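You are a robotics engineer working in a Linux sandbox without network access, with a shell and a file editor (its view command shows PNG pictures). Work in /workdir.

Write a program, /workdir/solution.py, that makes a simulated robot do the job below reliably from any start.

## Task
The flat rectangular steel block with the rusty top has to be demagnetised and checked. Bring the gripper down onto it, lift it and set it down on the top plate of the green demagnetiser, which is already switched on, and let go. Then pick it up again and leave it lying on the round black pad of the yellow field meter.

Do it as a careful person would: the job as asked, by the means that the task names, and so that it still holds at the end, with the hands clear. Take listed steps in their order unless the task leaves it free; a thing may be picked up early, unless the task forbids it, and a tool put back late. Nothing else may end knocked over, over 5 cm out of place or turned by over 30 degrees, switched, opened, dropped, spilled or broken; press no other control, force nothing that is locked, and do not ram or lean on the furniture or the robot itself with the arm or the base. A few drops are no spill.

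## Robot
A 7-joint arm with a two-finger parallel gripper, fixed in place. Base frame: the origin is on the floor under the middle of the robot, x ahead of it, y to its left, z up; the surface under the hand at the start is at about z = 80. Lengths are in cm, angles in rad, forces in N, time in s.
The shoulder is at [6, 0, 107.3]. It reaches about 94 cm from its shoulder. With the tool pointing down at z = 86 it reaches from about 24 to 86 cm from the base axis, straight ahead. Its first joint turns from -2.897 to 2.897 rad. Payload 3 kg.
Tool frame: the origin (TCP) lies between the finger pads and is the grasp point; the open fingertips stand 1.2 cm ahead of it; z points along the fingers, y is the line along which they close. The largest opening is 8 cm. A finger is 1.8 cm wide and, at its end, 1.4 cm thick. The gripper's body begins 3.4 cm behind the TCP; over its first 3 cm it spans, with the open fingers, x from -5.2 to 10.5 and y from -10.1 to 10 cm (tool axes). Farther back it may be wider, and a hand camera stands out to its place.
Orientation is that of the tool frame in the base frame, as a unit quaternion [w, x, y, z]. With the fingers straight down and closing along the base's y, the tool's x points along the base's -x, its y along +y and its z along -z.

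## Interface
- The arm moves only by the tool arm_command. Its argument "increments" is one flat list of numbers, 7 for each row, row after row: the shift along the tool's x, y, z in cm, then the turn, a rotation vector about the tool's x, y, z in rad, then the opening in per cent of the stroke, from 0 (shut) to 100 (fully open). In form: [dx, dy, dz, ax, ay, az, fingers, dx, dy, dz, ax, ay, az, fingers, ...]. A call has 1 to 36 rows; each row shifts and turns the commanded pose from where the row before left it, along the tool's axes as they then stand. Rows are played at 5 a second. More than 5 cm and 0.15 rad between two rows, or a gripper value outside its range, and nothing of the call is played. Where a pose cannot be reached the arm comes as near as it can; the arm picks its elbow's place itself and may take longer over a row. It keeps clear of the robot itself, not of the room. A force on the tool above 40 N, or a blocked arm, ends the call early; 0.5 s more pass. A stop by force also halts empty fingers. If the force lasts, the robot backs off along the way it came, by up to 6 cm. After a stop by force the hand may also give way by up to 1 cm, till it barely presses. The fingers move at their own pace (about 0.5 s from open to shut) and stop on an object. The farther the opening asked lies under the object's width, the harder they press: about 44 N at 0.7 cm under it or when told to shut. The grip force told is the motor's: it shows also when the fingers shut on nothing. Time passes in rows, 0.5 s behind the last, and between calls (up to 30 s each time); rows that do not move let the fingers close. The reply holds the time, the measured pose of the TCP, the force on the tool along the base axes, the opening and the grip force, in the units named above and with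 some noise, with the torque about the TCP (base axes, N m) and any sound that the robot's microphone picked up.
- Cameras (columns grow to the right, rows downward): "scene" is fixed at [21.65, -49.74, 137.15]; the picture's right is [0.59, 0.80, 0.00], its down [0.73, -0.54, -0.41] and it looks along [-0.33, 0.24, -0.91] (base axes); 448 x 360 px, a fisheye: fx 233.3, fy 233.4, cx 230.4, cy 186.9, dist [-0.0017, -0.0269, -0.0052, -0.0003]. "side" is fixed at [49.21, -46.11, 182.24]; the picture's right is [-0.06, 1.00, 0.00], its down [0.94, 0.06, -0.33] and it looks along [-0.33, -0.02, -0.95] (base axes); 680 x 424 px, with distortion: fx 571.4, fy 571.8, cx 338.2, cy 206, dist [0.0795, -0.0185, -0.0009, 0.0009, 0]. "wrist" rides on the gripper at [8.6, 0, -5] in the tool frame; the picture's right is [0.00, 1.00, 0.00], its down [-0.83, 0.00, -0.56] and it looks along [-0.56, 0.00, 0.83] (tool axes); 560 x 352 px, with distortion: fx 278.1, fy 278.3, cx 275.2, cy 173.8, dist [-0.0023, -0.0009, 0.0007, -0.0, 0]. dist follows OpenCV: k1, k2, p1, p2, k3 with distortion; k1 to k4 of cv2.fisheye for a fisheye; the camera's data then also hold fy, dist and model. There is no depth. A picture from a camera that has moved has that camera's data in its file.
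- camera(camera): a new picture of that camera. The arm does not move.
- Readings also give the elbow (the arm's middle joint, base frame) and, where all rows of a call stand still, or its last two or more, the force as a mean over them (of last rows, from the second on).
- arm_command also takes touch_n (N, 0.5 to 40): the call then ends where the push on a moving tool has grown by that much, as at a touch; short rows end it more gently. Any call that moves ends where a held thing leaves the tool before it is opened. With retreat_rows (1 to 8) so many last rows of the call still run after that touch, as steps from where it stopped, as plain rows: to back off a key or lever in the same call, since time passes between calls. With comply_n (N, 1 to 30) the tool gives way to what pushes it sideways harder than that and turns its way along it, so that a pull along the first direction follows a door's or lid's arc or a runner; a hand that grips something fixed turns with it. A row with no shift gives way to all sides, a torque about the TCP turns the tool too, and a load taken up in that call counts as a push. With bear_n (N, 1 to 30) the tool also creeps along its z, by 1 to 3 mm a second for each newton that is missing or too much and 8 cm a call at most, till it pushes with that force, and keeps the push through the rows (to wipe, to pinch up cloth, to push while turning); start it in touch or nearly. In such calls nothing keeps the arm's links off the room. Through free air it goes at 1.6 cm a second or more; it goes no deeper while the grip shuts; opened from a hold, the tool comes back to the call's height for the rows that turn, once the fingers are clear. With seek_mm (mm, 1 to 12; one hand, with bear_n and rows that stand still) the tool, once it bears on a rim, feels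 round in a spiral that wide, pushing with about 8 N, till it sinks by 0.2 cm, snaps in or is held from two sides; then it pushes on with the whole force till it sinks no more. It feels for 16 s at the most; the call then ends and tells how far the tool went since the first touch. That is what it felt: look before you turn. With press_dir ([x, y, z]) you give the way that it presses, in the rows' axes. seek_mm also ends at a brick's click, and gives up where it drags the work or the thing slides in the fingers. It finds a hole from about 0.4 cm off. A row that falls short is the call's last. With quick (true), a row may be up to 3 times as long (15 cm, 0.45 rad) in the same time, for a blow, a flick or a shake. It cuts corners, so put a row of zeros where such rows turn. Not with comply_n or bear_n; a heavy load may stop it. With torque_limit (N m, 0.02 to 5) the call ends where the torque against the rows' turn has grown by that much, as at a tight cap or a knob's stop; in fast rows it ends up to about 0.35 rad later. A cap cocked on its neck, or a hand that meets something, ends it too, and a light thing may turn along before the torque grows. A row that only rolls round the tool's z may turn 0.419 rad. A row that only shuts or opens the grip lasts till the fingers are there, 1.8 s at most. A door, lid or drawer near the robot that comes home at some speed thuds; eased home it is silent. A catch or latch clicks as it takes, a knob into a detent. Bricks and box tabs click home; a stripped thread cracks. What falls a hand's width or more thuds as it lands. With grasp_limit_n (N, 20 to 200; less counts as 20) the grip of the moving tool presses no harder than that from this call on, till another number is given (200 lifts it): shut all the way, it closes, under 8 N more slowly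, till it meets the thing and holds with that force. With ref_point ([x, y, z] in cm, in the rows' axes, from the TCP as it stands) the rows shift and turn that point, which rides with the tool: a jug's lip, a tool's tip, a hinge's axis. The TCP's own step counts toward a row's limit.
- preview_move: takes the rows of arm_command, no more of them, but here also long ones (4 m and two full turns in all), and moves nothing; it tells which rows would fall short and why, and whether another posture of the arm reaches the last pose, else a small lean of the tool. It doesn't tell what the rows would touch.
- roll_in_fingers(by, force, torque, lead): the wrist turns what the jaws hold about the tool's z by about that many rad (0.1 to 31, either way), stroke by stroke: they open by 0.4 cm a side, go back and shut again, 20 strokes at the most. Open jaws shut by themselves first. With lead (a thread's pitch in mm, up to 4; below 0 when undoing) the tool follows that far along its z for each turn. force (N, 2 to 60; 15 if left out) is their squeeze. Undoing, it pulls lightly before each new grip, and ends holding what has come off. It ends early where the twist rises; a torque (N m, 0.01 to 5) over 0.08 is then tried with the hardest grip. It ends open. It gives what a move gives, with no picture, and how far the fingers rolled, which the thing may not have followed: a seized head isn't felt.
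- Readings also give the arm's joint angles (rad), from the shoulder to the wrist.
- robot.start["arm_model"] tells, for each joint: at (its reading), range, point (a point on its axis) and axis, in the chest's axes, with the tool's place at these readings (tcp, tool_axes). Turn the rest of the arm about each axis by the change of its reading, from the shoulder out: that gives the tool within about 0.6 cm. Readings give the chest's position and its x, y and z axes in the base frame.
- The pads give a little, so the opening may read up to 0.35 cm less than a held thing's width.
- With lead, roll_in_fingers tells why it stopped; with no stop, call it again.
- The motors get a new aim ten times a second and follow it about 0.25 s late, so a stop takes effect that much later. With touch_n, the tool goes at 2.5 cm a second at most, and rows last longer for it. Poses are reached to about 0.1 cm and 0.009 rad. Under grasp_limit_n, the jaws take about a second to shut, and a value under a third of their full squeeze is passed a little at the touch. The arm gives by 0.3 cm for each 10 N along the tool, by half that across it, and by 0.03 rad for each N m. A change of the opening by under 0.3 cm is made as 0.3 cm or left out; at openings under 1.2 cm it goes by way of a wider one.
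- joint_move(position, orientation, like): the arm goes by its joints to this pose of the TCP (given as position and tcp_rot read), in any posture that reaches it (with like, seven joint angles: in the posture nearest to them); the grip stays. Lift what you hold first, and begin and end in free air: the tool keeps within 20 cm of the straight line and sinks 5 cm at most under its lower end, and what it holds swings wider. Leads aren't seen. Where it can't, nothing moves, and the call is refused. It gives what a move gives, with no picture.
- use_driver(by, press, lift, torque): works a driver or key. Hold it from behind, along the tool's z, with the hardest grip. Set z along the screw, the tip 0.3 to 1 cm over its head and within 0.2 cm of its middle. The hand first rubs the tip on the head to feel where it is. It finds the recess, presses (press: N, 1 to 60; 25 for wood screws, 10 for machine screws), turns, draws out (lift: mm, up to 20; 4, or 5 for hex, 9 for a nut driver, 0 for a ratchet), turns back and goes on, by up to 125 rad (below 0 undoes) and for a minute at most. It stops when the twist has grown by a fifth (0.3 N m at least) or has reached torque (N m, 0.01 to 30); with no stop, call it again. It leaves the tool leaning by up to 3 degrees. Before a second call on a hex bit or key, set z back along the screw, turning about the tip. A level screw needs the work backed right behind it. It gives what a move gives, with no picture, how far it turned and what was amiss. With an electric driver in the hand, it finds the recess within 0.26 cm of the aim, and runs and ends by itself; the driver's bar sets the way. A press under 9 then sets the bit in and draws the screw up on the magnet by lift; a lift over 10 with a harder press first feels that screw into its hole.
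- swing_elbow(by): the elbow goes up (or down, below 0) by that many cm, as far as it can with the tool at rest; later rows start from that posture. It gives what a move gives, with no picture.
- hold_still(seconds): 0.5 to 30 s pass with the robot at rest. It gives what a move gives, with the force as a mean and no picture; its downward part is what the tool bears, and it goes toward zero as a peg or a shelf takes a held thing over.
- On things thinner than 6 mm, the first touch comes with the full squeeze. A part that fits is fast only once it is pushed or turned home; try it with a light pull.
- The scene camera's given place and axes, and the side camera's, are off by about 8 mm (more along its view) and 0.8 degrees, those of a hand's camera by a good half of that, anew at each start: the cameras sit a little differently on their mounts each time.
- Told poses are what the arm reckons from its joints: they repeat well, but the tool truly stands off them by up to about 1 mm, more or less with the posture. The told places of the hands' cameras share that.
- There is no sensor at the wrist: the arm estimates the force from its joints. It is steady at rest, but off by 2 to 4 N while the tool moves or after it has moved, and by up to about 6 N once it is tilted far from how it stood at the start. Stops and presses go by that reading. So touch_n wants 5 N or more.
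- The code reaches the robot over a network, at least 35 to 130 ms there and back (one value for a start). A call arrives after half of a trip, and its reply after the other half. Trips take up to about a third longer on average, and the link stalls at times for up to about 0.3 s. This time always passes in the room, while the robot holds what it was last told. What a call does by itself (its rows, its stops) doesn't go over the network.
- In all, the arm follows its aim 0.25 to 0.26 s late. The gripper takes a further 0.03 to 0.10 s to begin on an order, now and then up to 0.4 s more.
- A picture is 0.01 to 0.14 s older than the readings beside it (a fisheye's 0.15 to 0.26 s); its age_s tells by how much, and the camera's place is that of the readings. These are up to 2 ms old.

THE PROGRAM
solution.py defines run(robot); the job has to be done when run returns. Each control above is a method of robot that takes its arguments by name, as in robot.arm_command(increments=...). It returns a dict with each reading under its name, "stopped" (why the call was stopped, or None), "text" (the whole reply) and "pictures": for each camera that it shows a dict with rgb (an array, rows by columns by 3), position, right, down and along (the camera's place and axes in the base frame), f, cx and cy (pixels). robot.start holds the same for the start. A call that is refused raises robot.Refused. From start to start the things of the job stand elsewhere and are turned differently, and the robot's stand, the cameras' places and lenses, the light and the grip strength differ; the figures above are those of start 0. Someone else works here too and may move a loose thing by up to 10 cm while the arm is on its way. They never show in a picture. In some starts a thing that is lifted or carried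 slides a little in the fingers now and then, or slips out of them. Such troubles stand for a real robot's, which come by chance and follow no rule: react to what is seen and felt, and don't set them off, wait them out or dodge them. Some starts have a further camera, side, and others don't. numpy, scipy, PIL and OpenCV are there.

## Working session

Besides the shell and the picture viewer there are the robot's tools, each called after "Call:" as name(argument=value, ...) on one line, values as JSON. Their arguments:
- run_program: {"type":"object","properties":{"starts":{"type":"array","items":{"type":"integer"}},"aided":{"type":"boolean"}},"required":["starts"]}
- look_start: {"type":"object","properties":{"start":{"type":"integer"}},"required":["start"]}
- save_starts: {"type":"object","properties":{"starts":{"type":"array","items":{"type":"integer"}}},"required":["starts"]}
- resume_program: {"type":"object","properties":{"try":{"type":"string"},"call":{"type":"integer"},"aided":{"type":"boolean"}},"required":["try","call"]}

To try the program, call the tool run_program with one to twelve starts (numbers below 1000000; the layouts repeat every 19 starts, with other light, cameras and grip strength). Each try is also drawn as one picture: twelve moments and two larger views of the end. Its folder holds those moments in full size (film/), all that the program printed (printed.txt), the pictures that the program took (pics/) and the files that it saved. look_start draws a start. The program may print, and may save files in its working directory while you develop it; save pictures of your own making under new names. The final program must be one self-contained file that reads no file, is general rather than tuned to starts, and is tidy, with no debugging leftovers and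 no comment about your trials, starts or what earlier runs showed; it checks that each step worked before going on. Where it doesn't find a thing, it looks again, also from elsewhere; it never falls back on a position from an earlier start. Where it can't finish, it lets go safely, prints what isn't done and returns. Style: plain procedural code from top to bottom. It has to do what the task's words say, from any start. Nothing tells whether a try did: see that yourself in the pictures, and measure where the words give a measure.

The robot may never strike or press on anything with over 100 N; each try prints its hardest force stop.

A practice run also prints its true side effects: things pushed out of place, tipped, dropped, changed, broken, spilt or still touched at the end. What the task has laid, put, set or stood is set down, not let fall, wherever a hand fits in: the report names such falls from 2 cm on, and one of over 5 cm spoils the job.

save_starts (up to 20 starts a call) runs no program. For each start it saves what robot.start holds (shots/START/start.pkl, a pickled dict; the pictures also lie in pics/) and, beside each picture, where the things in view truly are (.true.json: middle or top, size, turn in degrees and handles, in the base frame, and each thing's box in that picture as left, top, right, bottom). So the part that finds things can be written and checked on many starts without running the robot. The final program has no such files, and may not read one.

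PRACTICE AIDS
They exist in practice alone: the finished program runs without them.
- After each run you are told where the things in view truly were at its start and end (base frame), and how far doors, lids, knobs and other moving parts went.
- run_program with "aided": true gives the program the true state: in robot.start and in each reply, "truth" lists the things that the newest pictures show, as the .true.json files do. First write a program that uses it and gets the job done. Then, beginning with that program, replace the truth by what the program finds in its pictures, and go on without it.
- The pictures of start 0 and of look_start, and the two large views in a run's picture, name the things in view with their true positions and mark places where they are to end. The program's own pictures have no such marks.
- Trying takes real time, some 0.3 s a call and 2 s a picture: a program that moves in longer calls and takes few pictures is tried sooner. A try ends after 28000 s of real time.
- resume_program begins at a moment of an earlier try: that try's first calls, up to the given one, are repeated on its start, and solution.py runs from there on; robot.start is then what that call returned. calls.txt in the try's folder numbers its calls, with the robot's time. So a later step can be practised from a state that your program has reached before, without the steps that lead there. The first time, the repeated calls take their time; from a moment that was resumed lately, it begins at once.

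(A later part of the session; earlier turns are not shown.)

View /workdir/dev/m0.png

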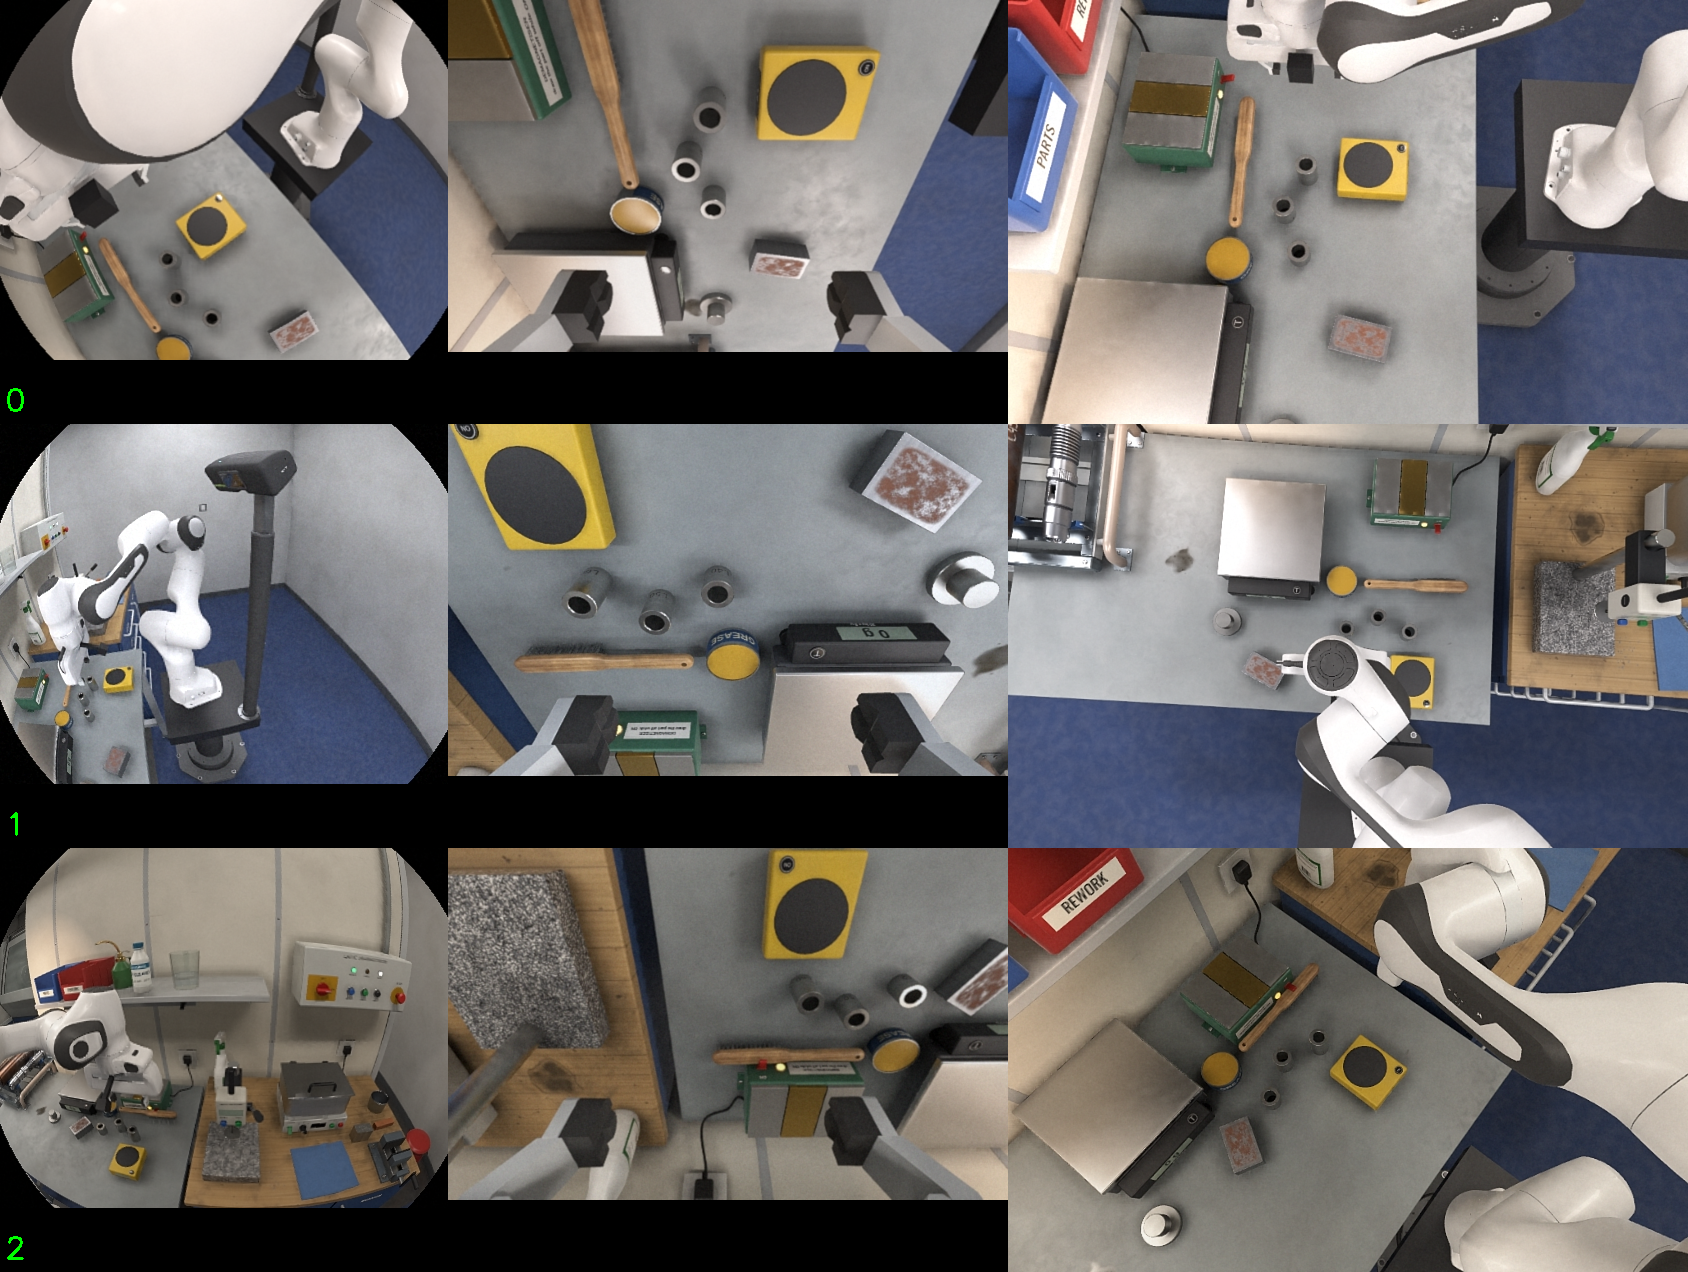

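View /workdir/dev/m1.png

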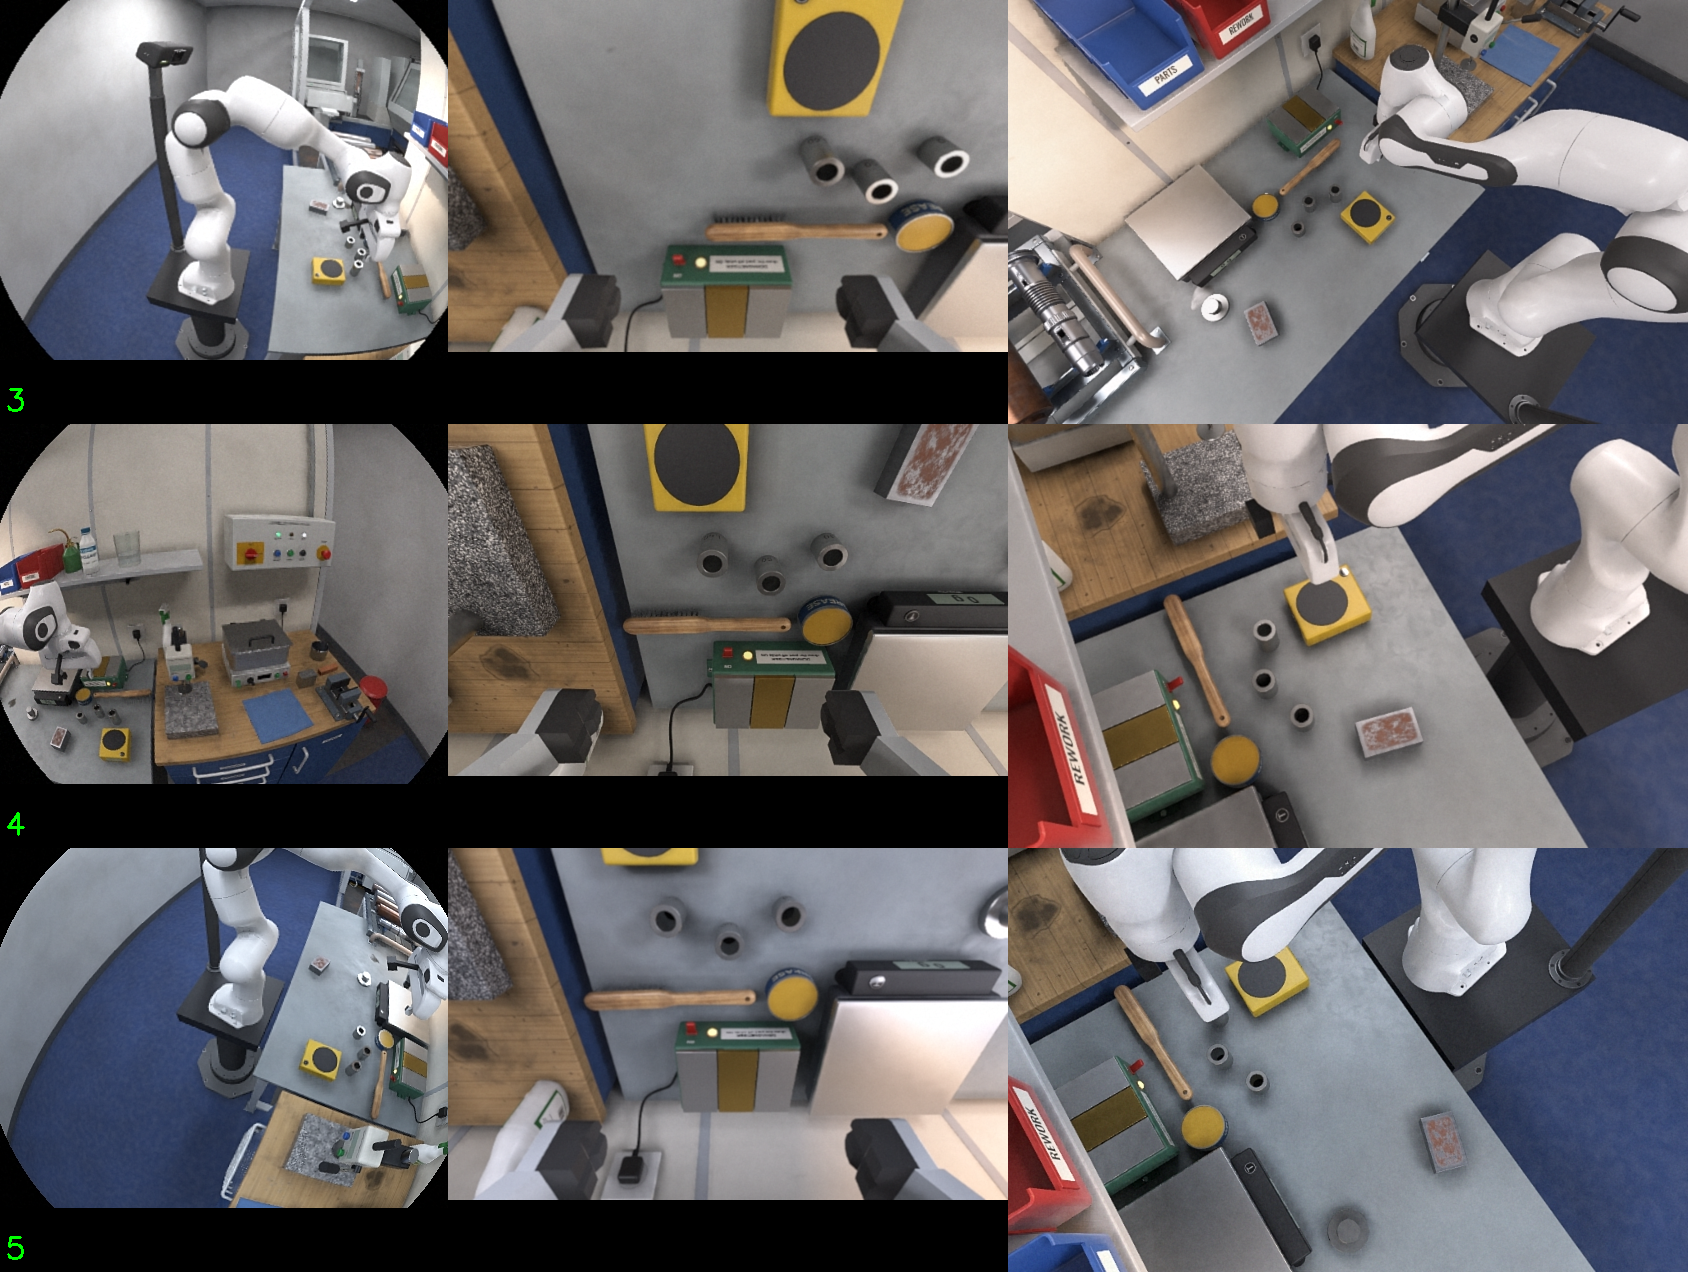

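View /workdir/dev/m2.png

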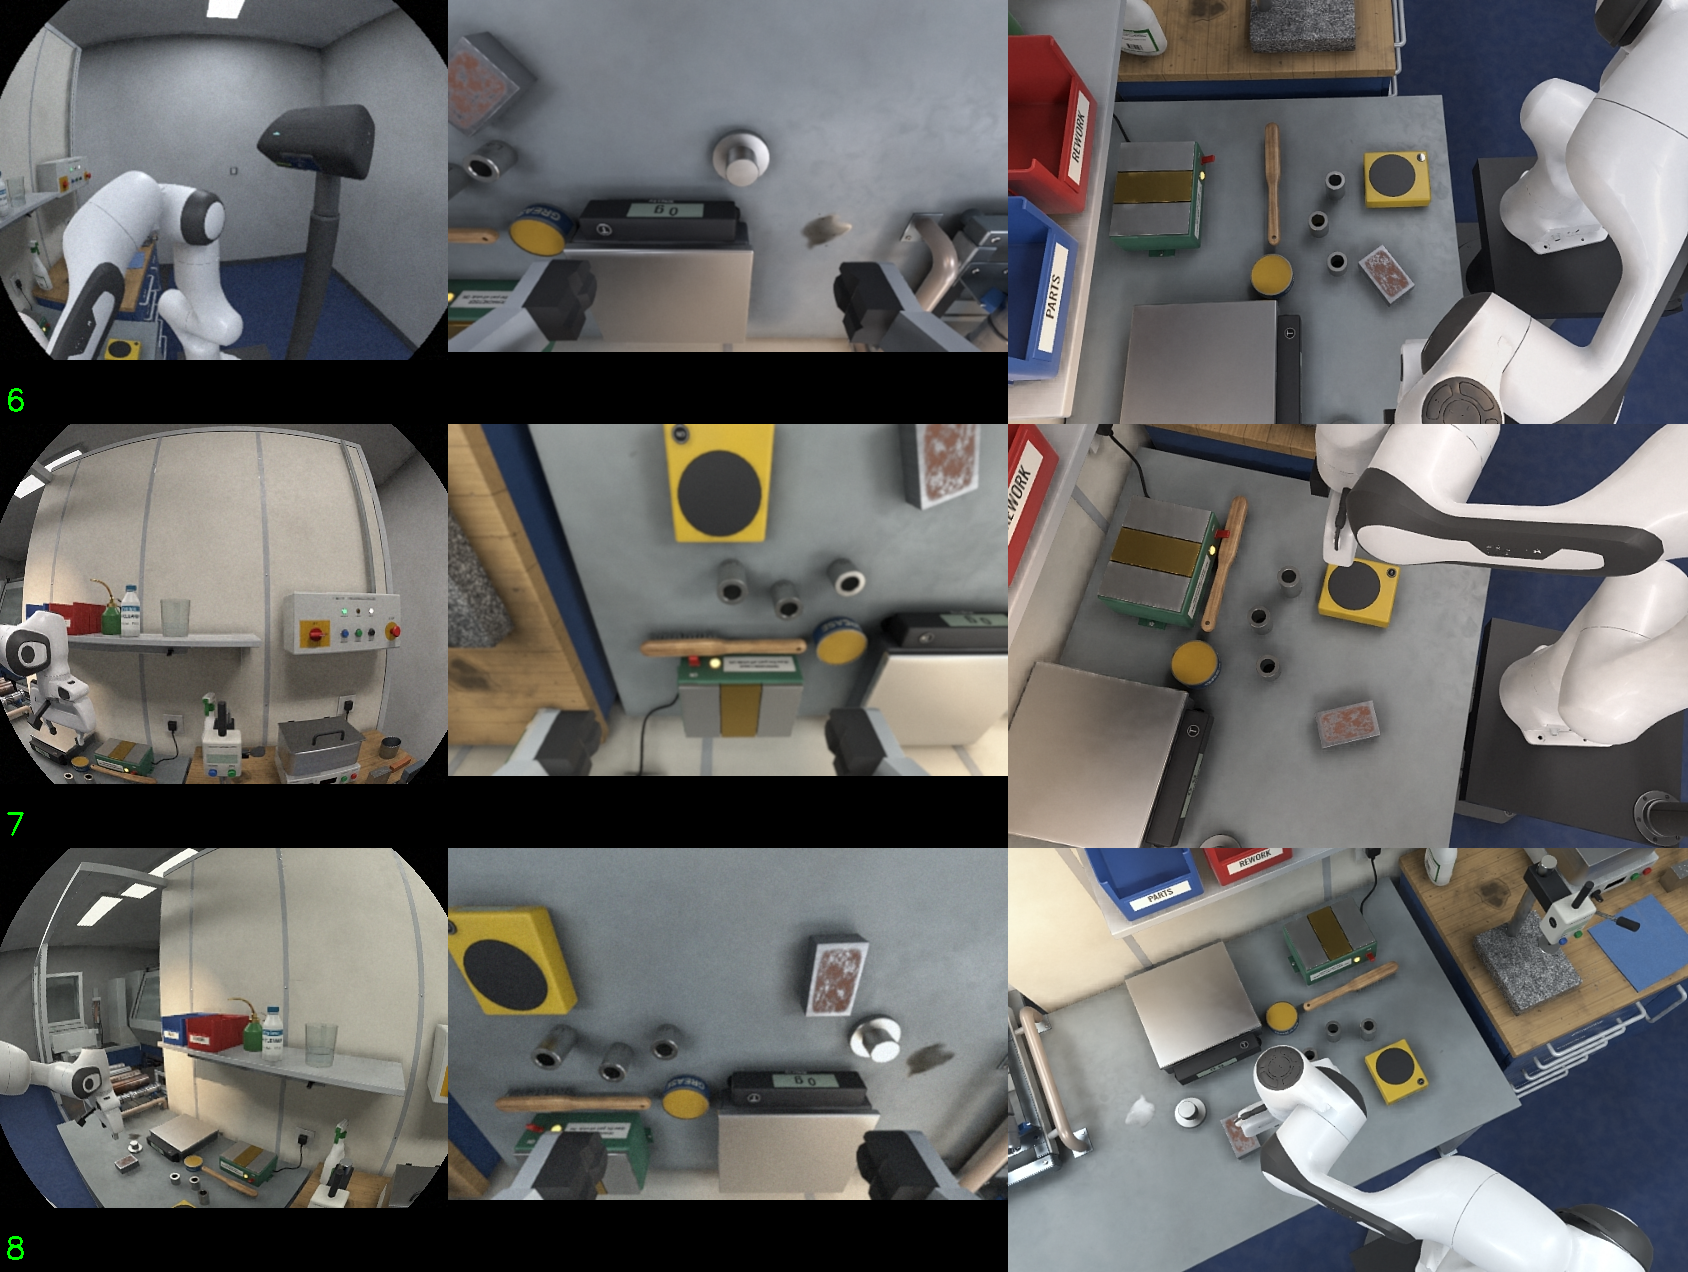

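View /workdir/dev/m3.png

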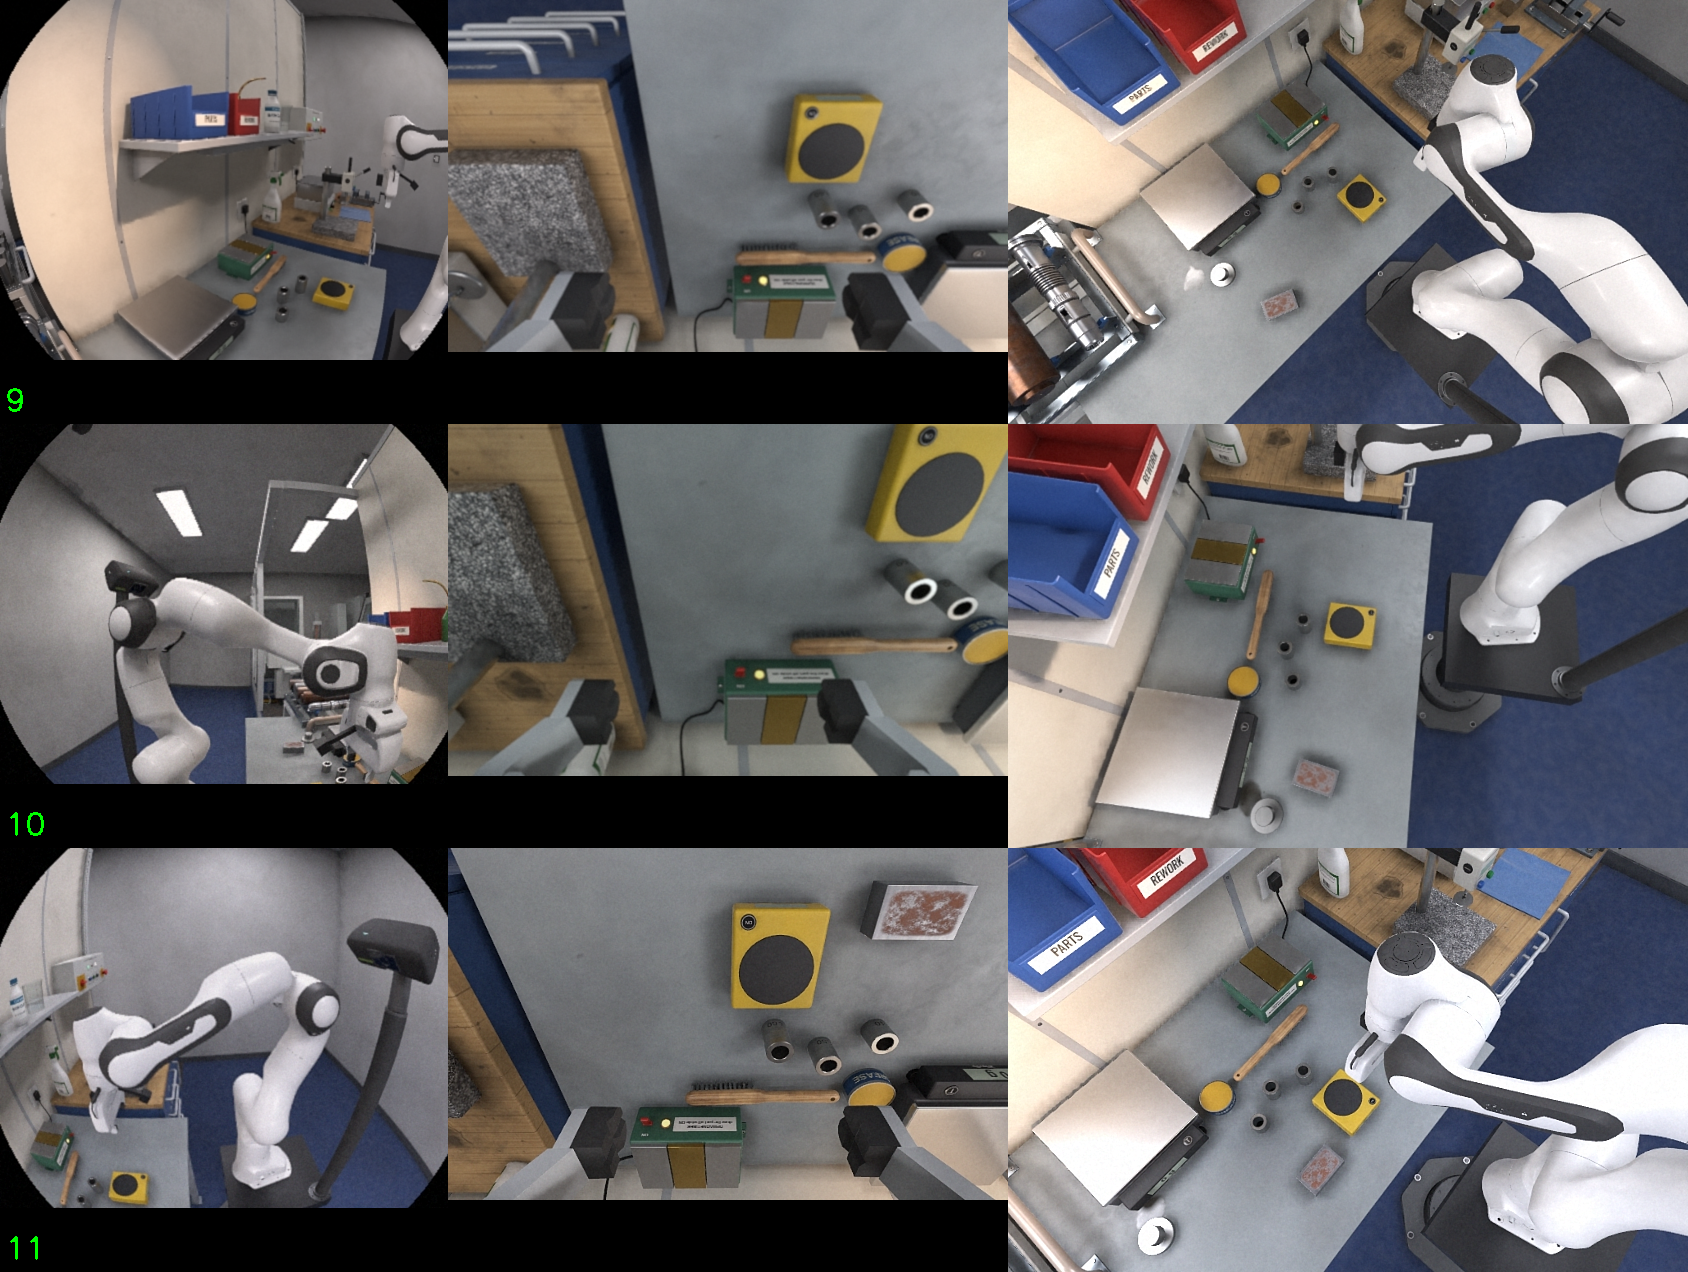

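View /workdir/dev/m4.png

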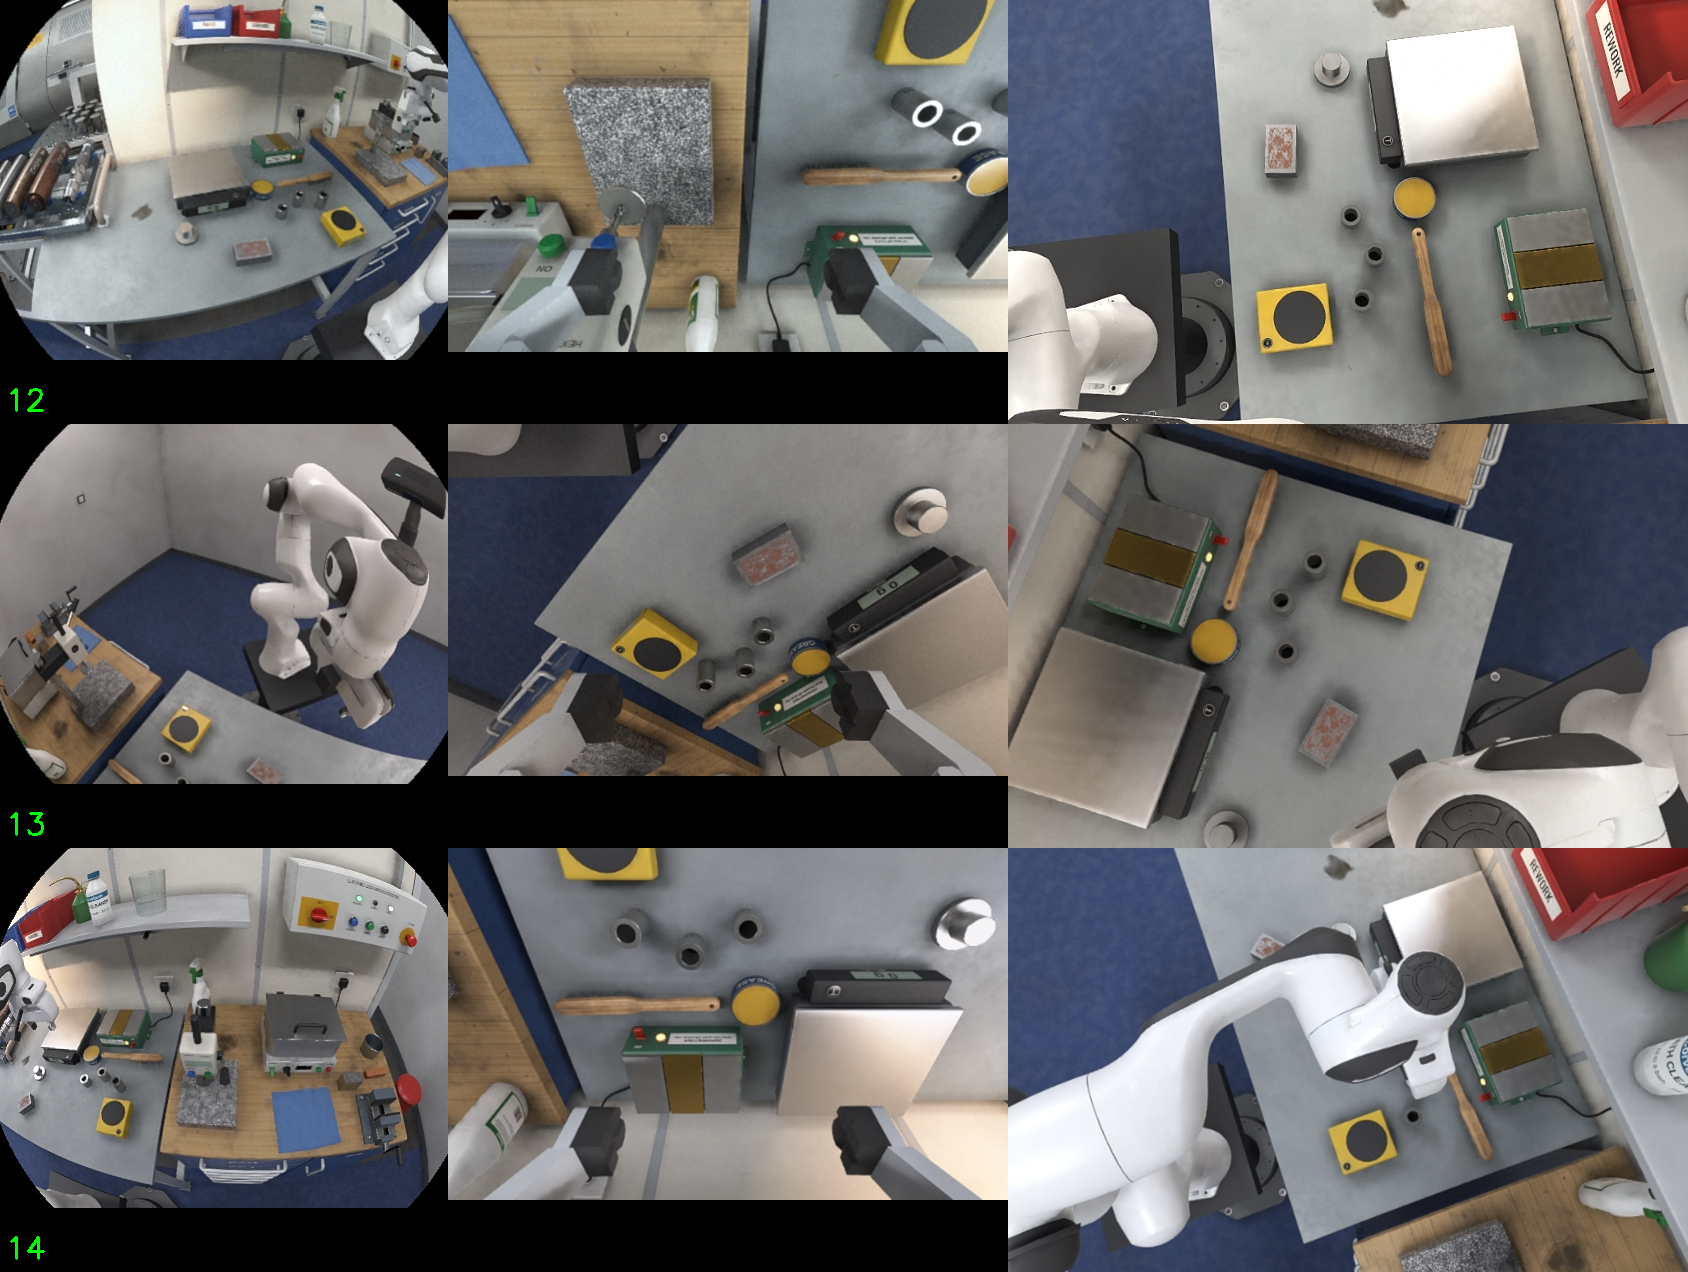

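View /workdir/dev/m5.png

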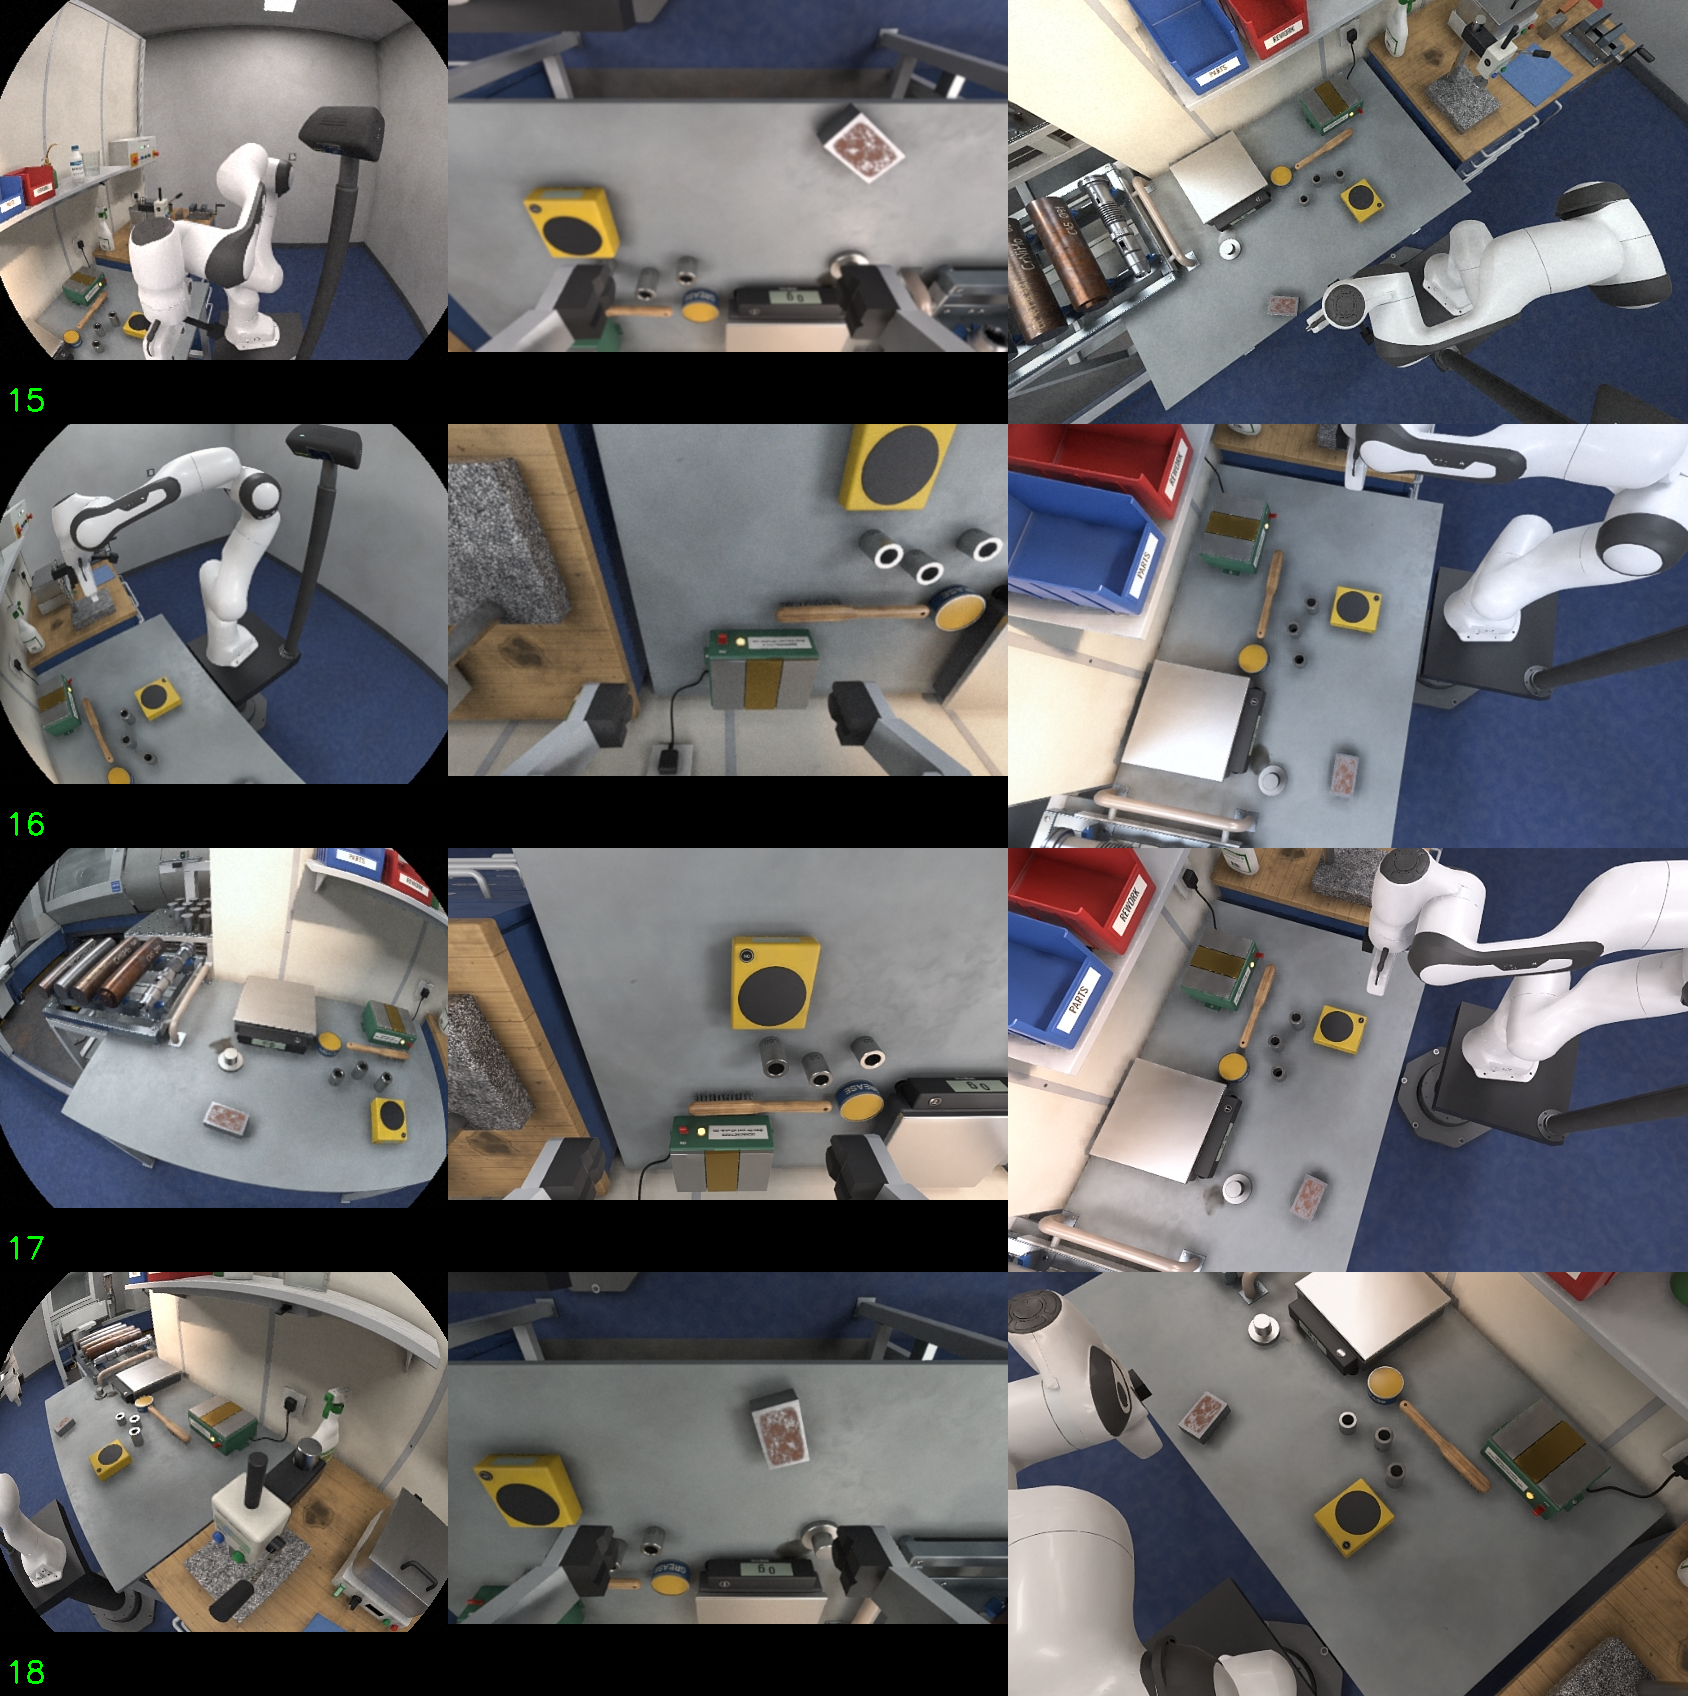

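```bash
cd /workdir; cat > dev/truth.py <<'E'
import json,glob,numpy as np
def things(i):
    th=[]
    for f in glob.glob(f'/workdir/shots/{i}/pics/*.true.json'):
        for t in json.load(open(f))['things']:
            c=t.get('centre',t.get('top'))
            if not any(u['name']==t['name'] and u.get('centre',u.get('top'))==c for u in th): th.append(t)
    return th
def get(th,n): return next((t for t in th if t['name']==n),None)
E
python3 - <<'E'
import sys; sys.path.insert(0,'dev')
from truth import *
import collections
D=collections.defaultdict(list)
for i in range(19):
    th=things(i); d=get(th,'demagnetiser plate'); a=np.radians(d['yaw']+90)
    R=np.array([[np.cos(a),np.sin(a)],[-np.sin(a),np.cos(a)]])
    D['robot'].append((i,tuple(np.round(R@(-np.array(d['top'][:2])),1)),None,None))
    for t in th:
        c=np.array(t.get('centre',t.get('top')))
        D[t['name']].append((i,tuple(np.round(R@(c[:2]-d['top'][:2]),1)),t.get('size'),t.get('foot_top_z',c[2])))
for n,v in D.items():
    print(n,v[0][2],v[0][3],' '.join(f'{i}:({p[0]:.0f},{p[1]:.0f})' for i,p,_,_ in v[:(19 if n in('robot','flat steel block','field meter') else 4)]))
E
```

```text
robot None None 0:(-82,2) 1:(-82,2) 2:(-78,7) 3:(-88,2) 4:(-88,7) 5:(-78,2) 6:(-82,2) 7:(-78,7) 8:(-88,7) 9:(-82,7) 10:(-82,2) 11:(-88,2) 12:(-88,-3) 13:(-88,7) 14:(-82,2) 15:(-82,2) 16:(-78,7) 17:(-88,-3) 18:(-82,2)
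flat steel block [10.0, 6.0, 3.5] [80.0, 83.5] 0:(-38,41) 1:(-48,35) 2:(-24,25) 3:(-39,53) 4:(-38,15) 5:(-49,35) 6:(-44,17) 7:(-38,21) 8:(-36,40) 9:(-46,45) 10:(-36,54) 11:(-44,29) 12:(-46,30) 13:(-37,18) 14:(-43,42) 15:(-53,56) 16:(-44,60) 17:(-44,52) 18:(-50,54)
demagnetiser plate [18.0, 13.6] 88.5 0:(0,0) 1:(0,0) 2:(0,0) 3:(0,0)
field meter pad [9.0, 9.0] 84.2 0:(-38,9) 1:(-48,-3) 2:(-34,-3) 3:(-38,10)
steel bush [4.0, 4.0, 6.0] [80.0, 86.0] 0:(-26,10) 0:(-22,18) 0:(-26,26) 1:(-36,14)
field meter [11.0, 13.1, 4.2] [80.0, 84.2] 0:(-38,9) 1:(-49,-3) 2:(-34,-3) 3:(-38,10) 4:(-38,-11) 5:(-38,-11) 7:(-35,-3) 8:(-38,0) 9:(-38,4) 10:(-38,14) 11:(-38,13) 12:(-47,-3) 14:(-38,-8) 16:(-38,15) 17:(-38,7)
field meter on key None 84.1 0:(-44,5) 1:(-54,-7) 2:(-40,-7) 3:(-44,6)
wire brush [26.6, 3.0, 4.0] [80.0, 84.0] 0:(-14,9) 1:(-24,-3) 2:(-10,-3) 3:(-14,10)
demagnetiser switch None 84.4 0:(-9,-7) 2:(-9,-7) 3:(-9,-7) 4:(-9,-7)
grease tin [8.0, 8.0, 3.5] [80.0, 83.5] 0:(-14,28) 1:(-24,16) 4:(-14,8) 5:(-14,9)
parts bin [14.0, 22.0, 11.0] [133.0, 144.0] 0:(2,16) 5:(2,16) 14:(2,16)
tare key None 85.0 0:(-17,40) 1:(-28,28) 4:(-17,20) 5:(-17,20)
flanged stub [7.4, 7.4, 4.5] [80.0, 84.5] 1:(-36,46) 6:(-34,46) 8:(-26,49)
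parts scale [26.0, 29.5, 6.8] [80.0, 86.8] 1:(-14,35) 6:(-13,35)
gauge probe None 105.5 2:(-31,-40) 3:(-31,-40) 4:(-31,-40) 5:(-31,-40)
gauge lever None 115.7 2:(-36,-45) 4:(-36,-45) 9:(-36,-45) 12:(-36,-45)
height gauge [17.0, 22.0, 37.5] [86.0, 123.5] 2:(-28,-40) 3:(-28,-40) 4:(-28,-40) 7:(-28,-40)
bath cleaner bottle [6.0, 6.0, 15.8] [133.0, 148.8] 2:(-4,-10) 4:(-4,-10) 7:(-4,-10) 10:(-4,-10)
measuring jug [13.9, 9.6, 11.6] [133.0, 144.6] 2:(0,-24) 16:(0,-24)
gauge zero button None 109.3 3:(-34,-38) 5:(-34,-38) 7:(-34,-38) 9:(-34,-38)
gauge on button None 109.3 3:(-34,-42) 5:(-34,-42) 7:(-34,-42) 9:(-34,-42)
spray bottle trigger None 108.5 5:(2,-33)
cleaner power switch None 89.8 12:(-21,-59)
oil can [18.6, 7.8, 18.6] [133.0, 151.6] 14:(2,2)
bench light switch None 129.0 14:(-7,-24) 16:(-7,-24)
```

```bash
cd /workdir; cat > solution.py <<'E'
import numpy as np
from scipy.spatial.transform import Rotation as Rot

def rot(q): return Rot.from_quat([q[1],q[2],q[3],q[0]])
def tool(yaw,lean=0.0): return Rot.from_euler('z',yaw)*Rot.from_euler('y',np.pi-lean)
def show(tag,r):
    print(tag,{k:v for k,v in r.items() if k not in('pictures','truth','text','arm_model','chest axes','chest position')},list(r.get('pictures',{})))
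def move(robot,r,p,R,g,step=4.0,**kw):
    p0=np.array(r['position']);R0=rot(r['tcp_rot'])
    w=(R0.inv()*R).as_rotvec();d=np.array(p)-p0
    n=int(max(1,np.ceil(max(np.linalg.norm(d)/step,np.linalg.norm(w)/0.12))))
    rows=[]
    for i in range(n):
        Ri=R0*Rot.from_rotvec(w*i/n)
        rows+=list(Ri.inv().apply(d/n))+list(w/n)+[g]
    r=robot.arm_command(increments=[float(x) for x in rows],**kw)
    show('move to %s'%np.round(p,2),r);return r
def run(robot):
    r=robot.start
    T={t['name']:t for t in (r['truth']['things'] if isinstance(r['truth'],dict) else r['truth'])}
    b=T['flat steel block'];d=T['demagnetiser plate'];m=T['field meter pad']
    bc=np.array(b['centre']);az=np.arctan2(bc[1],bc[0]-6)
    yaw=az+(np.radians(b['yaw'])-az+np.pi/2)%np.pi-np.pi/2
    lean=np.radians(9)
    r=move(robot,r,bc+[0,0,22],tool(yaw,0),100); print(r['text'])
    robot.camera(camera='wrist')
    r=move(robot,r,bc+[0,0,8],tool(yaw,lean),100)
    robot.camera(camera='wrist')
    r=move(robot,r,bc+[0,0,0.2],tool(yaw,lean),100,step=2)
    r=robot.arm_command(increments=[0,0,0,0,0,0,0]*3);show('shut',r)
    r=move(robot,r,bc+[0,0,3],tool(yaw,lean),0,step=1)
    r=robot.hold_still(seconds=1);show('hold',r)
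    r=move(robot,r,[bc[0],bc[1],94],tool(yaw,lean),0,step=2)
    robot.camera(camera='wrist')
    dy=np.radians(d['yaw']+90);u=np.array([np.cos(dy),np.sin(dy),0]);dt=np.array(d['top'])
    r=move(robot,r,dt-20*u+[0,0,6],tool(dy,lean),0,step=3)
    robot.camera(camera='wrist')
    r=move(robot,r,dt+[0,0,5],tool(dy,lean),0,step=3)
    robot.camera(camera='wrist');robot.camera(camera='side');robot.camera(camera='scene')
    r=robot.hold_still(seconds=1);show('hold',r)
    r=move(robot,r,dt+[0,0,1],tool(dy,lean),0,step=0.4,touch_n=8);print(r['text'])
    r=robot.hold_still(seconds=1);show('hold',r)
    p=np.array(r['position'])
    r=robot.arm_command(increments=[0,0,0,0,0,0,100]*3);show('open',r)
    r=move(robot,r,p+[0,0,6]-3*u,tool(dy,lean),100,step=2)
    robot.camera(camera='wrist')
    r=move(robot,r,p,tool(dy,lean),100,step=2)
    r=robot.arm_command(increments=[0,0,0,0,0,0,0]*3);show('shut',r)
    r=move(robot,r,p+[0,0,3],tool(dy,lean),0,step=1)
    r=robot.hold_still(seconds=1);show('hold',r)
    r=move(robot,r,dt-20*u+[0,0,6],tool(dy,lean),0,step=2)
    mt=np.array(m['top'])
    r=move(robot,r,mt+[0,0,18],tool(dy,lean),0,step=3)
    robot.camera(camera='wrist')
    r=move(robot,r,mt+[0,0,5],tool(dy,lean),0,step=3)
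    robot.camera(camera='wrist')
    r=move(robot,r,mt+[0,0,1],tool(dy,lean),0,step=0.4,touch_n=8)
    r=robot.arm_command(increments=[0,0,0,0,0,0,100]*3);show('open',r)
    r=move(robot,r,mt+[0,0,18],tool(dy,lean),100,step=3)
    robot.camera(camera='wrist')
E
```

```text
(no output)
```

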